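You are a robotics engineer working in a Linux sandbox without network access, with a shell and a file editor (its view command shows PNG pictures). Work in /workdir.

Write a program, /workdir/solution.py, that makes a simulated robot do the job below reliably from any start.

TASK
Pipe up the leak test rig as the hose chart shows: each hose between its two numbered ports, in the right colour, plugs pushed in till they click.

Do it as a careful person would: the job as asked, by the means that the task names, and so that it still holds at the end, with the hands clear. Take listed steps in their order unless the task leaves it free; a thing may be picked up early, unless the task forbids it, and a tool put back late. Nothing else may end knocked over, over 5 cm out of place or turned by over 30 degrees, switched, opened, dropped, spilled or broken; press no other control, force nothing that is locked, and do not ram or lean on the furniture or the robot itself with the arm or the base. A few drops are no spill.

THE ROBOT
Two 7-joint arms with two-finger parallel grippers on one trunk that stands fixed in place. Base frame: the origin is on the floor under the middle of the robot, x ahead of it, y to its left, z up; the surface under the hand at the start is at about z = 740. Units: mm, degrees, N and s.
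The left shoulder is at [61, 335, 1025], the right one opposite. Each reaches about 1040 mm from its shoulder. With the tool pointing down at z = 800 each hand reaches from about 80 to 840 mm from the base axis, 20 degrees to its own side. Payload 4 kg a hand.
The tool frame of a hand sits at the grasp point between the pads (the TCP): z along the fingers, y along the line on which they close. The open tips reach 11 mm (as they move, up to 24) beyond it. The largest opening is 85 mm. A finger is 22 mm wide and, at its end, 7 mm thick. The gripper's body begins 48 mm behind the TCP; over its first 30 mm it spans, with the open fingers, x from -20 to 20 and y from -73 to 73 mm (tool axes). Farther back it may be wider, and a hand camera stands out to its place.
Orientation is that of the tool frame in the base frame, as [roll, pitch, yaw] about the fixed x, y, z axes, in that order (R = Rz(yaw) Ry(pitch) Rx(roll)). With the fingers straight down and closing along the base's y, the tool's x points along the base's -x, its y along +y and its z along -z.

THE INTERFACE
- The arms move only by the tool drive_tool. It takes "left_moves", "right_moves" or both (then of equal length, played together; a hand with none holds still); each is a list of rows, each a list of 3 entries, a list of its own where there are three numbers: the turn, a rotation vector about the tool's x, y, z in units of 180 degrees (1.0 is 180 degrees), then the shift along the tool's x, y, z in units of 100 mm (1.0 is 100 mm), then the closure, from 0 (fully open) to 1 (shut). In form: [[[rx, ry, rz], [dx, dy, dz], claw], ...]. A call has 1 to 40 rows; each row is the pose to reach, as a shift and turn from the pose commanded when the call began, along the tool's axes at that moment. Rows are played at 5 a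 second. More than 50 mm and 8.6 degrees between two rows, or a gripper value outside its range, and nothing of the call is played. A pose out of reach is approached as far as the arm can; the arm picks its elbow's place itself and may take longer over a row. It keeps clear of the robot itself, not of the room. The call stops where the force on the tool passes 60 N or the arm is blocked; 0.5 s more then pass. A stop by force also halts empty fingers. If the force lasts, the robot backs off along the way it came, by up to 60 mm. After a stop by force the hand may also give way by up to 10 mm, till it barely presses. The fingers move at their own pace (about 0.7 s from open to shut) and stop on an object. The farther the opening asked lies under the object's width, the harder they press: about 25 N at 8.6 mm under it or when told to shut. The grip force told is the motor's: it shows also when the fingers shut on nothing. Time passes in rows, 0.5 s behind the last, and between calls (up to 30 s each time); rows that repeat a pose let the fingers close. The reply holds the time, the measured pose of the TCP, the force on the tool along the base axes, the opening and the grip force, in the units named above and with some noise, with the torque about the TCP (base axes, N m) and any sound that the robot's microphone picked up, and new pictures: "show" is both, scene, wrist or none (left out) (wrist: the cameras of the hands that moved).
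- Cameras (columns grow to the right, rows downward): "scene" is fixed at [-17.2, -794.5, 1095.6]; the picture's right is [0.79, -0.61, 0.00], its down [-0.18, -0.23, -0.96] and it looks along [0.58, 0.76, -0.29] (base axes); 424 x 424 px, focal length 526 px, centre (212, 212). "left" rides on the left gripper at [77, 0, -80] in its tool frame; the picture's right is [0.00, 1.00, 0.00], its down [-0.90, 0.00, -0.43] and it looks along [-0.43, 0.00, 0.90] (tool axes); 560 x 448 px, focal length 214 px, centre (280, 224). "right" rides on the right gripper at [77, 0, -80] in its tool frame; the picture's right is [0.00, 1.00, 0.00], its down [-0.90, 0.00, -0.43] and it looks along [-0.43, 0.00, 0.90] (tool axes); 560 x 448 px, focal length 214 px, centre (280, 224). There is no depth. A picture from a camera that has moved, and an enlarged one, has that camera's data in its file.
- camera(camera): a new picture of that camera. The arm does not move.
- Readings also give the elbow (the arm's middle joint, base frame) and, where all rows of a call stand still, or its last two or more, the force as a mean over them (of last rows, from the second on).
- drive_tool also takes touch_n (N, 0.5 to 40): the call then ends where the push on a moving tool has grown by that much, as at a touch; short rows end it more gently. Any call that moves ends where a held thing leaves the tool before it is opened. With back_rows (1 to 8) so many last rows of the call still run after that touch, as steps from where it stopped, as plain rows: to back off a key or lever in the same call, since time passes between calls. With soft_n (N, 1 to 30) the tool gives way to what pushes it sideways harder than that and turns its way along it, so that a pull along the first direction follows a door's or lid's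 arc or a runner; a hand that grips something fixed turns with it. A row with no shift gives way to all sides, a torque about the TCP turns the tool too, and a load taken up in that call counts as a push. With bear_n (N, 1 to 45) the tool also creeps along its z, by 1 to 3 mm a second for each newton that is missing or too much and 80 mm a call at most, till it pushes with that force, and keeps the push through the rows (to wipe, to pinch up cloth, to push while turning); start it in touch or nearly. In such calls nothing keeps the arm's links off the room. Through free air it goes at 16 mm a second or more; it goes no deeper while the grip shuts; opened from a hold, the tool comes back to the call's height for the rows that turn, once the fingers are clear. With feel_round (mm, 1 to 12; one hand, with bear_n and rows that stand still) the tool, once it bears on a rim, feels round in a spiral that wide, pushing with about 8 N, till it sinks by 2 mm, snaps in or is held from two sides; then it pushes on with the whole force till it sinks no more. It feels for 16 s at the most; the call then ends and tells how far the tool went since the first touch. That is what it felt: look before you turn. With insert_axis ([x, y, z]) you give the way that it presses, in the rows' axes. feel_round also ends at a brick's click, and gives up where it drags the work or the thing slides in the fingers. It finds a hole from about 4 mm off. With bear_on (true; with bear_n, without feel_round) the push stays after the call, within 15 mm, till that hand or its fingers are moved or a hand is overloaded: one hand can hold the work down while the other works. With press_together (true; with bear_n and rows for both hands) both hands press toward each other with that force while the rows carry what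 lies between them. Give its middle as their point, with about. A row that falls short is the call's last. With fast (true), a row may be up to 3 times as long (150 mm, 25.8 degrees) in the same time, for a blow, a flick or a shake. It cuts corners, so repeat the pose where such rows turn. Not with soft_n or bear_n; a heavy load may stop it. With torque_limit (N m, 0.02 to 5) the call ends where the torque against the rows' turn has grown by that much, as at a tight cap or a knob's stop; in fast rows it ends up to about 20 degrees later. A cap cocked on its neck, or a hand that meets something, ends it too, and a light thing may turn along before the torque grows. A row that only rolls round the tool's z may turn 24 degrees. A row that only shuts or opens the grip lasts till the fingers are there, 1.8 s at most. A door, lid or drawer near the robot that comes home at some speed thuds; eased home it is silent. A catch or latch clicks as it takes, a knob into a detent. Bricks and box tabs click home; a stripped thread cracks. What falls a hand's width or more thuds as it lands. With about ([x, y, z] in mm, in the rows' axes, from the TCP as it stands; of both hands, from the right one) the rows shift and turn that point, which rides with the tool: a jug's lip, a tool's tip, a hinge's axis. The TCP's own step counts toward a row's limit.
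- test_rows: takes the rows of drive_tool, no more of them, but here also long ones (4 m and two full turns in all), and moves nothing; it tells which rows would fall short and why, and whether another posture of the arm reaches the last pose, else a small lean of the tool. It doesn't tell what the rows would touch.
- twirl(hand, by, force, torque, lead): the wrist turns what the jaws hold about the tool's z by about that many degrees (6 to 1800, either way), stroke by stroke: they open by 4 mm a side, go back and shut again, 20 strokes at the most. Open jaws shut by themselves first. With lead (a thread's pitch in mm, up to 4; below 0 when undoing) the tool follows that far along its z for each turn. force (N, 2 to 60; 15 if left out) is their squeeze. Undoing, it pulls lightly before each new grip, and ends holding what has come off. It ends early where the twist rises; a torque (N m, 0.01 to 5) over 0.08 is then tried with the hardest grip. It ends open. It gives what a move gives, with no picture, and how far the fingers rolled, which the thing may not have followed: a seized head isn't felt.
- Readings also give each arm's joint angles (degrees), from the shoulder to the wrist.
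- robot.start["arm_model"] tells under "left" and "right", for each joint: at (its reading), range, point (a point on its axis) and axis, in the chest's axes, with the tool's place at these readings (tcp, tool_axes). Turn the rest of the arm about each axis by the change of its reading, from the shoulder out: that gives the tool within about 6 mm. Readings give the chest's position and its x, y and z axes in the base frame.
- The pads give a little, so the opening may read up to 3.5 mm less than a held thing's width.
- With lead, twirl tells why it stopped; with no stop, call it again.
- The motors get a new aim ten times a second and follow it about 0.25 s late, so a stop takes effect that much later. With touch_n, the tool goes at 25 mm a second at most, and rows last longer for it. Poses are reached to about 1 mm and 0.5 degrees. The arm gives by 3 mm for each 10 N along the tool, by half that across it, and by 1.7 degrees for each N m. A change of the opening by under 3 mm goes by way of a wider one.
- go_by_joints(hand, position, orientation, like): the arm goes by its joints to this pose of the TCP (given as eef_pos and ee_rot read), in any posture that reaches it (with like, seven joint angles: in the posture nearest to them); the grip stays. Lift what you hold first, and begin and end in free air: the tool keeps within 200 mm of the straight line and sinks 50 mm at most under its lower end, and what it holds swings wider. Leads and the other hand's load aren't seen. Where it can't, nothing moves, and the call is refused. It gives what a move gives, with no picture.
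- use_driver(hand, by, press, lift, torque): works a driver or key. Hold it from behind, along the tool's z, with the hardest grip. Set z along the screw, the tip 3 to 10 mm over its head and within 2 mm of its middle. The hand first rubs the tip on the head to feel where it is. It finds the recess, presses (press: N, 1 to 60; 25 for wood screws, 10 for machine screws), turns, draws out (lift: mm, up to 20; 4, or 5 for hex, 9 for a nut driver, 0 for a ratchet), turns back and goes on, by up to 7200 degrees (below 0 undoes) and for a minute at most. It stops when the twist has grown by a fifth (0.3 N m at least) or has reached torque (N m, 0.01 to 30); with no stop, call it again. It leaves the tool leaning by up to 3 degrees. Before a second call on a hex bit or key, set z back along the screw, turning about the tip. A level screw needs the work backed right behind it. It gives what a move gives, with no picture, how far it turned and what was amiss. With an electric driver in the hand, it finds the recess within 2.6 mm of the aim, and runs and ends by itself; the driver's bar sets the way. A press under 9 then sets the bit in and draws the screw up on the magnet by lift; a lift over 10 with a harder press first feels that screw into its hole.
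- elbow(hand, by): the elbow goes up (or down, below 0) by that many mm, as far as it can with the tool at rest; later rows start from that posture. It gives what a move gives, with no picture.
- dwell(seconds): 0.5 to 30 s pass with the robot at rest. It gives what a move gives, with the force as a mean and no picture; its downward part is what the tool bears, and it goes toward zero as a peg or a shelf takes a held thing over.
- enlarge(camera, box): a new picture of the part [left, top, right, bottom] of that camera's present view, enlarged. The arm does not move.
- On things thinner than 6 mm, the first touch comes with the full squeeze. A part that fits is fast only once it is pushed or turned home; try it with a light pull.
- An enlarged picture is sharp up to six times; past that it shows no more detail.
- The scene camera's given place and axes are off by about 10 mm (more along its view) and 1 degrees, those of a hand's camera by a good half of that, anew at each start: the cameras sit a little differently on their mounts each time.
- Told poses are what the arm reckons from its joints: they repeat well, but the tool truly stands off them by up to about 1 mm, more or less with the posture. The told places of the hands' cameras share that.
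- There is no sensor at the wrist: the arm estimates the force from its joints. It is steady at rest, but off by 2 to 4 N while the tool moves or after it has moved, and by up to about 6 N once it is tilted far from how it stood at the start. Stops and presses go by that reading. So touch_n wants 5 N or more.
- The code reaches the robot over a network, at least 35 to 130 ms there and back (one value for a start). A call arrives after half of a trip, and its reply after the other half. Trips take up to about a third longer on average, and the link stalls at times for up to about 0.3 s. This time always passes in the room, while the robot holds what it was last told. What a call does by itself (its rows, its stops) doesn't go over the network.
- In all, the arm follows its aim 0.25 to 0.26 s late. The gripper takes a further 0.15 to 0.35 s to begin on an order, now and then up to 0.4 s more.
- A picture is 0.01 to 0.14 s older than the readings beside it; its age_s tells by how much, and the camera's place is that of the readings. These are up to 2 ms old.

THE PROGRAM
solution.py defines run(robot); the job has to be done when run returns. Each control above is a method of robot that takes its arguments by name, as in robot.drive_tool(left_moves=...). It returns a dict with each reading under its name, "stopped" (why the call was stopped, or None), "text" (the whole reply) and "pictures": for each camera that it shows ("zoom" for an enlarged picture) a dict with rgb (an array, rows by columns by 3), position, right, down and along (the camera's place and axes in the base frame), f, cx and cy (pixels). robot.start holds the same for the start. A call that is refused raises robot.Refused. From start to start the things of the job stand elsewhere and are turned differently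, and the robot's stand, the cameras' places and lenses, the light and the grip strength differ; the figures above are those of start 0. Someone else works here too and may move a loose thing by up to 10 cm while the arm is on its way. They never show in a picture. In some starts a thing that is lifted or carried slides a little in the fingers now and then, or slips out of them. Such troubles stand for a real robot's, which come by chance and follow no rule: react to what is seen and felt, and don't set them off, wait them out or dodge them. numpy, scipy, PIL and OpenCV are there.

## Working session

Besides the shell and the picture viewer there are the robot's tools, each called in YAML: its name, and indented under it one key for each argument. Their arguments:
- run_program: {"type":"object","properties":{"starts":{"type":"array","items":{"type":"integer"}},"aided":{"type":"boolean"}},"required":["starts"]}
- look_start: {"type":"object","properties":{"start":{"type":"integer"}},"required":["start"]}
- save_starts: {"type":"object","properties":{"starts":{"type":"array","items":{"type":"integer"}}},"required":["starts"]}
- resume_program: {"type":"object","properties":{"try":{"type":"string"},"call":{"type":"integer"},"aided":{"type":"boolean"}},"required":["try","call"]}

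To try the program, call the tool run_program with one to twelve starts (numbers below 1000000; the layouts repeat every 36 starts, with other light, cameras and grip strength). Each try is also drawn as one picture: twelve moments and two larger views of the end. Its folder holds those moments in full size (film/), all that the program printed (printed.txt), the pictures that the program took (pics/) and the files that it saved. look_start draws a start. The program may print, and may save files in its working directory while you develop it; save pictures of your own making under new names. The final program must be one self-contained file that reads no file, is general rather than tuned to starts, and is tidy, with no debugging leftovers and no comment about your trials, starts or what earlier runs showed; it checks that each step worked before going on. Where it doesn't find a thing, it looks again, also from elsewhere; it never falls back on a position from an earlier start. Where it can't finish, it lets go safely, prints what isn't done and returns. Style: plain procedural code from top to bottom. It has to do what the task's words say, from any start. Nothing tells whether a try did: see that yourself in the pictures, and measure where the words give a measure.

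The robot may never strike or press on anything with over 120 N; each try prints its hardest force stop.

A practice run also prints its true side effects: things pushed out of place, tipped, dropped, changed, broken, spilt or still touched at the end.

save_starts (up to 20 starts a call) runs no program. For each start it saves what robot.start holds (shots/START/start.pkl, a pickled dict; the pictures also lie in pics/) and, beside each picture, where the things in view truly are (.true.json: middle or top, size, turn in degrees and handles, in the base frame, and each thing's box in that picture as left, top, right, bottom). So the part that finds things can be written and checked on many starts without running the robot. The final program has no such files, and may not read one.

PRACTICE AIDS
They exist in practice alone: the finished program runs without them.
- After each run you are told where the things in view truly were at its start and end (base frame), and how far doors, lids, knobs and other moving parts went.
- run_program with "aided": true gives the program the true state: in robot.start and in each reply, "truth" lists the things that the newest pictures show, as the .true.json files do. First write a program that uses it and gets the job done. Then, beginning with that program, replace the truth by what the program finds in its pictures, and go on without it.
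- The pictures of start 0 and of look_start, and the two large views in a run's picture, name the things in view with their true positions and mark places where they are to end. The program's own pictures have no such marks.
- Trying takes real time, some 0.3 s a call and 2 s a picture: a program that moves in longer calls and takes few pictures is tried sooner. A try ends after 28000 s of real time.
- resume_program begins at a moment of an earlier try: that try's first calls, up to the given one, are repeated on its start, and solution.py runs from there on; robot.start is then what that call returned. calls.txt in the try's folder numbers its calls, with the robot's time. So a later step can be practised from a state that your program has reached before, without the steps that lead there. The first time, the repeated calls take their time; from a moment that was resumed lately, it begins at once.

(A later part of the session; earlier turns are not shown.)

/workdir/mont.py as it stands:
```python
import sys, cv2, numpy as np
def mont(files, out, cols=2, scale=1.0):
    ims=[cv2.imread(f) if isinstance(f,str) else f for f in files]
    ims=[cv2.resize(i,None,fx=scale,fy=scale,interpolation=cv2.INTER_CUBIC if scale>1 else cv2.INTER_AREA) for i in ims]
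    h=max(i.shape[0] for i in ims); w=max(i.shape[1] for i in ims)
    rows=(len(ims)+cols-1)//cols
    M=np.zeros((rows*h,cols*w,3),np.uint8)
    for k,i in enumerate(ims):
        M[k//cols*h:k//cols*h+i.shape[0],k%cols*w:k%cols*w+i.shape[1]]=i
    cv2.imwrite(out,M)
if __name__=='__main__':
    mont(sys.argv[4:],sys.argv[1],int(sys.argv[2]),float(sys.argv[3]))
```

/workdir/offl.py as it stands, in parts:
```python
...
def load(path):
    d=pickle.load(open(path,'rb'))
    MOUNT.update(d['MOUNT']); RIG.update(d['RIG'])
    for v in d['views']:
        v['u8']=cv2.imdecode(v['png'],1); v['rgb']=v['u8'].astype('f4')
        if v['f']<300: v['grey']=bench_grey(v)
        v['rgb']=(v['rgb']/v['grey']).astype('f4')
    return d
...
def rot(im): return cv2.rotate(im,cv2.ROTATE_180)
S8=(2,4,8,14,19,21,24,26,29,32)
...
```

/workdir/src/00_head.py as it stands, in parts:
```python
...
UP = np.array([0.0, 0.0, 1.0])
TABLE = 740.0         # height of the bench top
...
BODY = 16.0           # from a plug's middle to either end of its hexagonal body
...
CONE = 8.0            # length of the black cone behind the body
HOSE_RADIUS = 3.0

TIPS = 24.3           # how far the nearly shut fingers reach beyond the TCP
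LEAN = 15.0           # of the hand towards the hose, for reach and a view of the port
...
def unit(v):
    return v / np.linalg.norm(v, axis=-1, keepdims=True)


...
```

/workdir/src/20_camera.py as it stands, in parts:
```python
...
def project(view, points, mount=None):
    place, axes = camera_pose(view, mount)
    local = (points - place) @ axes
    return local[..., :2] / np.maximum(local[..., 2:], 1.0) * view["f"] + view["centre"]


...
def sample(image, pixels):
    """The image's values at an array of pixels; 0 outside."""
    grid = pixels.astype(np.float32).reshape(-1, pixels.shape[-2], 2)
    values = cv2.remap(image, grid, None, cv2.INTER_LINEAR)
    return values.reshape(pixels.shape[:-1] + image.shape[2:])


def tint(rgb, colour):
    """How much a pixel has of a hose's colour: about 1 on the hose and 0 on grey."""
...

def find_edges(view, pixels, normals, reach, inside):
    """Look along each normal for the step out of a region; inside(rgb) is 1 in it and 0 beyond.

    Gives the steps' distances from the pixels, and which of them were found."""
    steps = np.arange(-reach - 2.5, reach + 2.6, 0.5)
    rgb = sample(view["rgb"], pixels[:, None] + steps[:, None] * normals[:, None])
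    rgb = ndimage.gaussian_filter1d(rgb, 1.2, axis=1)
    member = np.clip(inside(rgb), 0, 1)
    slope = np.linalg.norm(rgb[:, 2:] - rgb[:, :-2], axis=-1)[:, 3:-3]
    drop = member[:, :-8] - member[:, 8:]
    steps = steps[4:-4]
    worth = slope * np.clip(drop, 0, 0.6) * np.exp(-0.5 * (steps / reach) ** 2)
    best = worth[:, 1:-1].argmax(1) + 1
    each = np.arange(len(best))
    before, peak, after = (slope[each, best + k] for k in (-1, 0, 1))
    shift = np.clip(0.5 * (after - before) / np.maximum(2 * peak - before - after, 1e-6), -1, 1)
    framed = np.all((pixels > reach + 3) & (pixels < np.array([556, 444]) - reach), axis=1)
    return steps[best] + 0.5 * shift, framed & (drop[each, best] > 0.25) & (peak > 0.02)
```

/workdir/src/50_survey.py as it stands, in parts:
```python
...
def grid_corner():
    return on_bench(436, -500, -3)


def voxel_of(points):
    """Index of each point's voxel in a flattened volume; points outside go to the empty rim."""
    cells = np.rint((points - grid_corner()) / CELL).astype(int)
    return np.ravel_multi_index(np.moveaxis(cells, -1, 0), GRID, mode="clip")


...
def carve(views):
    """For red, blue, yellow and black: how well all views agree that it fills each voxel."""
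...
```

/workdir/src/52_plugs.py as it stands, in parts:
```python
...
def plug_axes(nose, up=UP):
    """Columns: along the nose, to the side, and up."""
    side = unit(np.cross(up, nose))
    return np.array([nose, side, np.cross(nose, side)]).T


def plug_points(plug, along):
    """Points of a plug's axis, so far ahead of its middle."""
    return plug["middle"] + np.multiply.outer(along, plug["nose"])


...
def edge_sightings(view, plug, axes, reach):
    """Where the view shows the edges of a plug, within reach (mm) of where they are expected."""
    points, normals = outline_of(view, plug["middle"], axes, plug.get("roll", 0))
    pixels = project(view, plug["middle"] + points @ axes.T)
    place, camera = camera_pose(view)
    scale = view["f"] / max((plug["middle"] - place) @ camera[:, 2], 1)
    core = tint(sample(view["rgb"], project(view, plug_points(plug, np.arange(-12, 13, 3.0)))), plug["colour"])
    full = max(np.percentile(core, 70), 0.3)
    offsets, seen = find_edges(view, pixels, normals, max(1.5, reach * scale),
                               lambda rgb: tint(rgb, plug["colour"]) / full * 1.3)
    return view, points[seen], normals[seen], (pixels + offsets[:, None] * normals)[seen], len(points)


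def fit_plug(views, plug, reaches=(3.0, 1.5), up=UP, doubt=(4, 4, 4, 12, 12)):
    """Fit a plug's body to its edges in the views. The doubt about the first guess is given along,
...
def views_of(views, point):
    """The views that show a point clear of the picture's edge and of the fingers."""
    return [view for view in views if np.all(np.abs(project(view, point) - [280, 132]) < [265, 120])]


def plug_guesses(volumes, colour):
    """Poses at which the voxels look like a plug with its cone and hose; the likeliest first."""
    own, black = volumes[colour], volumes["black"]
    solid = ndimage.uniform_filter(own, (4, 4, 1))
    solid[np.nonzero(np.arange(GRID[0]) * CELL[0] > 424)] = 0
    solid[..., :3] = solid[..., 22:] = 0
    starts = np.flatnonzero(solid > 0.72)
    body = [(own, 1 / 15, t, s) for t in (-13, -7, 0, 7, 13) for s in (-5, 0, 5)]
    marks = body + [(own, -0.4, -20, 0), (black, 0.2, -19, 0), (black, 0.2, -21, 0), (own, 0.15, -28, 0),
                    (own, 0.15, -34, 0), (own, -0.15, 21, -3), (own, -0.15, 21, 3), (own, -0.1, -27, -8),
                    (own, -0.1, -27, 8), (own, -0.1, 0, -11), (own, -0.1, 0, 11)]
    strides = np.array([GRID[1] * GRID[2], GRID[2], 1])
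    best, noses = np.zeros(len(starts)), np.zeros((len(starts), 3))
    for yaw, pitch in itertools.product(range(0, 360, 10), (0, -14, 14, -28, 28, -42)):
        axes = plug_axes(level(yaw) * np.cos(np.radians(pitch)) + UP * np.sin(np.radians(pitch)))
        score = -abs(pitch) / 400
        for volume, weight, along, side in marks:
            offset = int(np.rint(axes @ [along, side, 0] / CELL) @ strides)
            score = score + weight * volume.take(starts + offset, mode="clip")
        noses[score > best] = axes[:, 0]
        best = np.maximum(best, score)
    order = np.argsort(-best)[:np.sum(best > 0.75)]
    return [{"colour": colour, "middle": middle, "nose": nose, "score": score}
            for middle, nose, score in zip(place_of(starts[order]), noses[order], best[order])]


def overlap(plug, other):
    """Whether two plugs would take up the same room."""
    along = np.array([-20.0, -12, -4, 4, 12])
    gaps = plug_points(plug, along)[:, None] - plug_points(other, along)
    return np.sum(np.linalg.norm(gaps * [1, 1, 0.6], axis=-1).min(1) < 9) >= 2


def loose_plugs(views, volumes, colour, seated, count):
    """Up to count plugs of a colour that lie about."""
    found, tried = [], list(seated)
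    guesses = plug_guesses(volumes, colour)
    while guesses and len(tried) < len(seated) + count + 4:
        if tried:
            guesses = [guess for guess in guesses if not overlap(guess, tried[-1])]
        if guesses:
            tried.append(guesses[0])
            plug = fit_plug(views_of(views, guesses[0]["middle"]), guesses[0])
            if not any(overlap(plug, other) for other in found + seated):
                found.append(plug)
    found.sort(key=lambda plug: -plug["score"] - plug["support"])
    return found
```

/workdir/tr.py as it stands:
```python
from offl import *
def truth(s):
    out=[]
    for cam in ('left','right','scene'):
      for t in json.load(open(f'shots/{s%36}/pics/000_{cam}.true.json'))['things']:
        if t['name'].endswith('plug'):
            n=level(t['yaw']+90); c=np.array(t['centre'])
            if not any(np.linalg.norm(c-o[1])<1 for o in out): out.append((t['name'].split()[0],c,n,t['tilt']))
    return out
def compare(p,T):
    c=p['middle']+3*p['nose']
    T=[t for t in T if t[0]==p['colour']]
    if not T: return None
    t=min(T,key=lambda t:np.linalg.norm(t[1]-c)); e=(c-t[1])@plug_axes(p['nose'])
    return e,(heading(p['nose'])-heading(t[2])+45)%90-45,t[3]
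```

```bash
cd /workdir && python - <<'E'
p='src/52_plugs.py'; s=open(p).read()
a=s.index('    core = tint(sample'); b=s.index('    return view, points[seen]')
s=s[:a]+'''    core = sample(view["rgb"], project(view, plug_points(plug, np.arange(-12, 13, 3.0))))
    full = max(np.percentile(purity(core, plug["colour"]), 70), 0.22)
    offsets, seen = find_edges(view, pixels, normals, max(1.5, reach * scale),
                               lambda rgb: purity(rgb, plug["colour"]) / full * 1.2)
'''+s[b:]
s=s.replace("score = -abs(pitch) / 400","score = -abs(pitch) / 400 - starts % GRID[2] / 100")
s=s.replace("best > 0.75","best > 0.8")
a=s.index('def loose_plugs')
s=s[:a]+'''def loose_plugs(views, volumes, colour, seated, count):
    """Up to count plugs of a colour that lie about."""
    found, guesses = [], plug_guesses(volumes, colour)
    for other in seated:
        guesses = [guess for guess in guesses if not overlap(guess, other)]
    for _ in range(count + 3):
        if guesses:
            found.append(fit_plug(views_of(views, guesses[0]["middle"]), guesses[0]))
            guesses = [guess for guess in guesses[1:] if not overlap(guess, guesses[0])]
    plugs = []
    for plug in sorted(found, key=lambda plug: -plug["score"] - plug["support"]):
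        if plug["score"] + plug["support"] > 1.55 and not any(overlap(plug, other) for other in plugs + seated):
            plugs.append(plug)
    return plugs[:count]
'''
open(p,'w').write(s)
p='src/20_camera.py'; s=open(p).read()
s=s.replace('''def find_edges''','''def purity(rgb, colour):
    """Like tint, but the same in light and in shade."""
    return tint(rgb, colour) / (rgb.max(-1) + 0.08)


def find_edges''')
open(p,'w').write(s)
p='src/00_head.py'; s=open(p).read()
s=s.replace("HOSE_RADIUS = 3.0\n","HOSE_RADIUS = 3.0\nHOSE_LENGTH = 335.0   # from cone to cone\n")
open(p,'w').write(s)
E
cat > src/54_hoses.py <<'E'


# ---------------------------------------------------------------- hoses

STRIDE = 5.0    # between the points of a traced hose


def half_traces(own, plug):
    """Likely courses of the first half of a plug's hose: their points, last directions and costs."""
    bends = np.array([(a, b) for a in range(-24, 25, 8) for b in range(-24, 25, 8) if np.hypot(a, b) < 25
                      and (a == 0 or b == 0 or np.hypot(a, b) < 12 or abs(a) == abs(b))], float)
    stiffness = 0.12 * np.sum(bends ** 2, axis=1) / 100
    paths = plug_points(plug, np.array([[-BODY - CONE]]))
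    ways, costs = -plug["nose"][None], np.zeros(1)
    for _ in range(round(HOSE_LENGTH / 2 / STRIDE)):
        side = unit(np.cross(ways, UP) + 1e-6)
        turned = unit(ways[:, None] + np.radians(bends) @ np.stack([side, np.cross(side, ways)], 1))
        ends = paths[:, -1:] + STRIDE * turned
        height = ends[..., 2] - TABLE - HOSE_RADIUS
        totals = (costs[:, None] + stiffness + 2 * (1 - own.take(voxel_of(ends)))
                  + np.abs(height) / 300 + (height < -2) * 0.3).ravel()
        turned, ends = turned.reshape(-1, 3), ends.reshape(-1, 3)
        order = np.argsort(totals)[:4000]
        states = np.rint(np.c_[ends[order] / [3, 3, 5], turned[order] * 3]) @ 509.0 ** np.arange(6)[::-1]
        kept = order[np.sort(np.unique(states, return_index=True)[1])[:700]]
        paths = np.concatenate([paths[kept // len(bends)], ends[kept, None]], 1)
        ways, costs = turned[kept], totals[kept]
    return paths, ways, costs


def join(first, second):
    """The best whole hose that two plugs' half traces make: its cost and its points."""
    gaps = second[0][None, :, -1] - first[0][:, None, -1]
    along = np.einsum("ijk,ik->ij", gaps, first[1])
    across = np.sum(gaps ** 2, axis=-1) - along ** 2
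    misfit = across / 12 + (along + 4) ** 2 / 50 + 12 * (1 + first[1] @ second[1].T)
    costs = first[2][:, None] + second[2] + np.minimum(misfit, 30)
    a, b = np.unravel_index(costs.argmin(), costs.shape)
    return costs[a, b], np.r_[first[0][a], second[0][b, -2::-1]]


def pairings(items):
    """All ways to take the items in pairs; of an odd number, one is left over."""
    if len(items) < 2:
        yield []
        return
    if len(items) % 2:
        yield from pairings(items[1:])
    for other in items[1:]:
        for rest in pairings([item for item in items[1:] if item != other]):
            yield [(items[0], other)] + rest


def trace_hoses(own, plugs, surcharge):
    """Pair the plugs of one colour by following their hoses; surcharge(a, b) adds what else is known.

    Each hose has its plugs, its points, its cost, and the margin by which it beats other pairings."""
    own = own.copy()
    body = np.mgrid[-BODY:BODY:1.5, -6:6.1:1.5, -6:6.1:1.5].reshape(3, -1).T
    for plug in plugs:
        own.put(voxel_of(plug["middle"] + body @ plug_axes(plug["nose"]).T), 0.3)
    halves = [half_traces(own, plug) for plug in plugs]
    joined = {pair: join(halves[pair[0]], halves[pair[1]])
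              for pair in itertools.combinations(range(len(plugs)), 2)}

    def cost_of(pairing):
        shared = sum(np.sum(cKDTree(joined[a][1]).query(joined[b][1])[0] < 3.5)
                     for a, b in itertools.combinations(pairing, 2))
        return 0.5 * shared + sum(joined[a, b][0] + surcharge(plugs[a], plugs[b]) for a, b in pairing)

    ranked = sorted((cost_of(pairing), pairing) for pairing in pairings(list(range(len(plugs)))))
    return [{"plugs": [plugs[k] for k in pair], "points": joined[pair][1], "cost": joined[pair][0],
             "margin": min([cost - ranked[0][0] for cost, pairing in ranked if pair not in pairing] + [99])}
            for pair in ranked[0][1]]
E
cat >> offl.py <<'E'
def draw_scene(plugs,hoses,V=None,k=1.6):
    W,H=int(1040*k),int(440*k)
    if V is None: im=np.zeros((H,W,3),'u1')
    else: im=cv2.resize(rot((np.stack([V[c][...,:8].max(2) for c in ('blue','yellow','red')],-1)*130).astype('u1')),(W,H))
    c0=grid_corner()
    def px(p): return (int(16*k*(1039-(p[1]-c0[1]))),int(16*k*(439-(p[0]-c0[0]))))
    for h in hoses:
        for a,b in zip(h['points'],h['points'][1:]):
            col=cv2.applyColorMap(np.uint8([[np.clip((a[2]-740)*4+70,0,255)]]),cv2.COLORMAP_JET)[0,0].tolist()
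            cv2.line(im,px(a),px(b),col,1,cv2.LINE_AA,4)
        q=px(h['points'][len(h['points'])//2]); cv2.putText(im,f"{h['cost']:.0f}/{h['margin']:.0f}",(q[0]//16-20,q[1]//16+18),0,0.5,(255,255,255),1)
    for p in plugs:
        ax=plug_axes(p['nose']); pts=p['middle']+np.array([[-16,-7,0],[16,-7,0],[30,0,0],[16,7,0],[-16,7,0]])@ax.T
        cv2.polylines(im,[np.array([px(q) for q in pts])],True,(255,255,255),1,cv2.LINE_AA,4)
    return im
E
cat > t1.py <<'E'
from tr import *
ims=[]
for s in S8:
    d=load(f'runs/008_start{s}/survey.pkl'); T=truth(s)
    views=[d['views'][i] for i in (0,1,2,3,4,6,7,9)]
    t=time.time(); V=carve(views); t1=time.time(); PP=[];HH=[]
    for c,n in (('red',6),('blue',6),('yellow',4)):
        P=loose_plugs(views,V,c,[],n); PP+=P
        HH+=trace_hoses(V[c],P,lambda a,b:0)
    print(s,len(PP),round(time.time()-t1,1),min(p['score']+p['support'] for p in PP).round(2),[(round(h['cost']),round(h['margin'])) for h in HH])
    ims.append(draw_scene(PP,HH,V,0.95)[:380])
mont(ims,'v/a.png',2)
E
python t1.py
```

```text
2 16 2.4 1.83 [(10, 40), (18, 5), (32, 5), (14, 45), (27, 44), (21, 44), (16, 47), (9, 47)]
4 16 2.3 1.89 [(9, 47), (12, 47), (10, 47), (13, 47), (14, 47), (26, 49), (15, 42), (25, 42)]
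8 16 2.4 2.0 [(9, 48), (12, 45), (12, 45), (13, 45), (14, 45), (15, 45), (12, 42), (19, 42)]
14 16 2.4 1.9 [(11, 46), (13, 9), (11, 9), (12, 46), (11, 46), (17, 46), (10, 46), (18, 46)]
19 16 2.3 2.04 [(10, 47), (10, 48), (19, 47), (30, 48), (15, 47), (17, 47), (8, 51), (11, 51)]
21 16 2.7 1.71 [(12, 47), (9, 47), (10, 47), (14, 44), (14, 46), (28, 44), (12, 41), (24, 41)]
24 16 2.7 1.79 [(9, 47), (10, 48), (11, 47), (11, 48), (11, 48), (22, 49), (11, 49), (16, 49)]
26 16 2.5 1.82 [(9, 46), (15, 46), (12, 47), (13, 46), (16, 46), (25, 46), (10, 48), (9, 48)]
29 16 2.7 1.95 [(10, 47), (10, 47), (20, 47), (28, 48), (15, 46), (16, 46), (11, 55), (13, 55)]
32 16 2.3 1.86 [(9, 48), (11, 47), (11, 47), (10, 47), (12, 46), (16, 46), (10, 44), (13, 44)]
```

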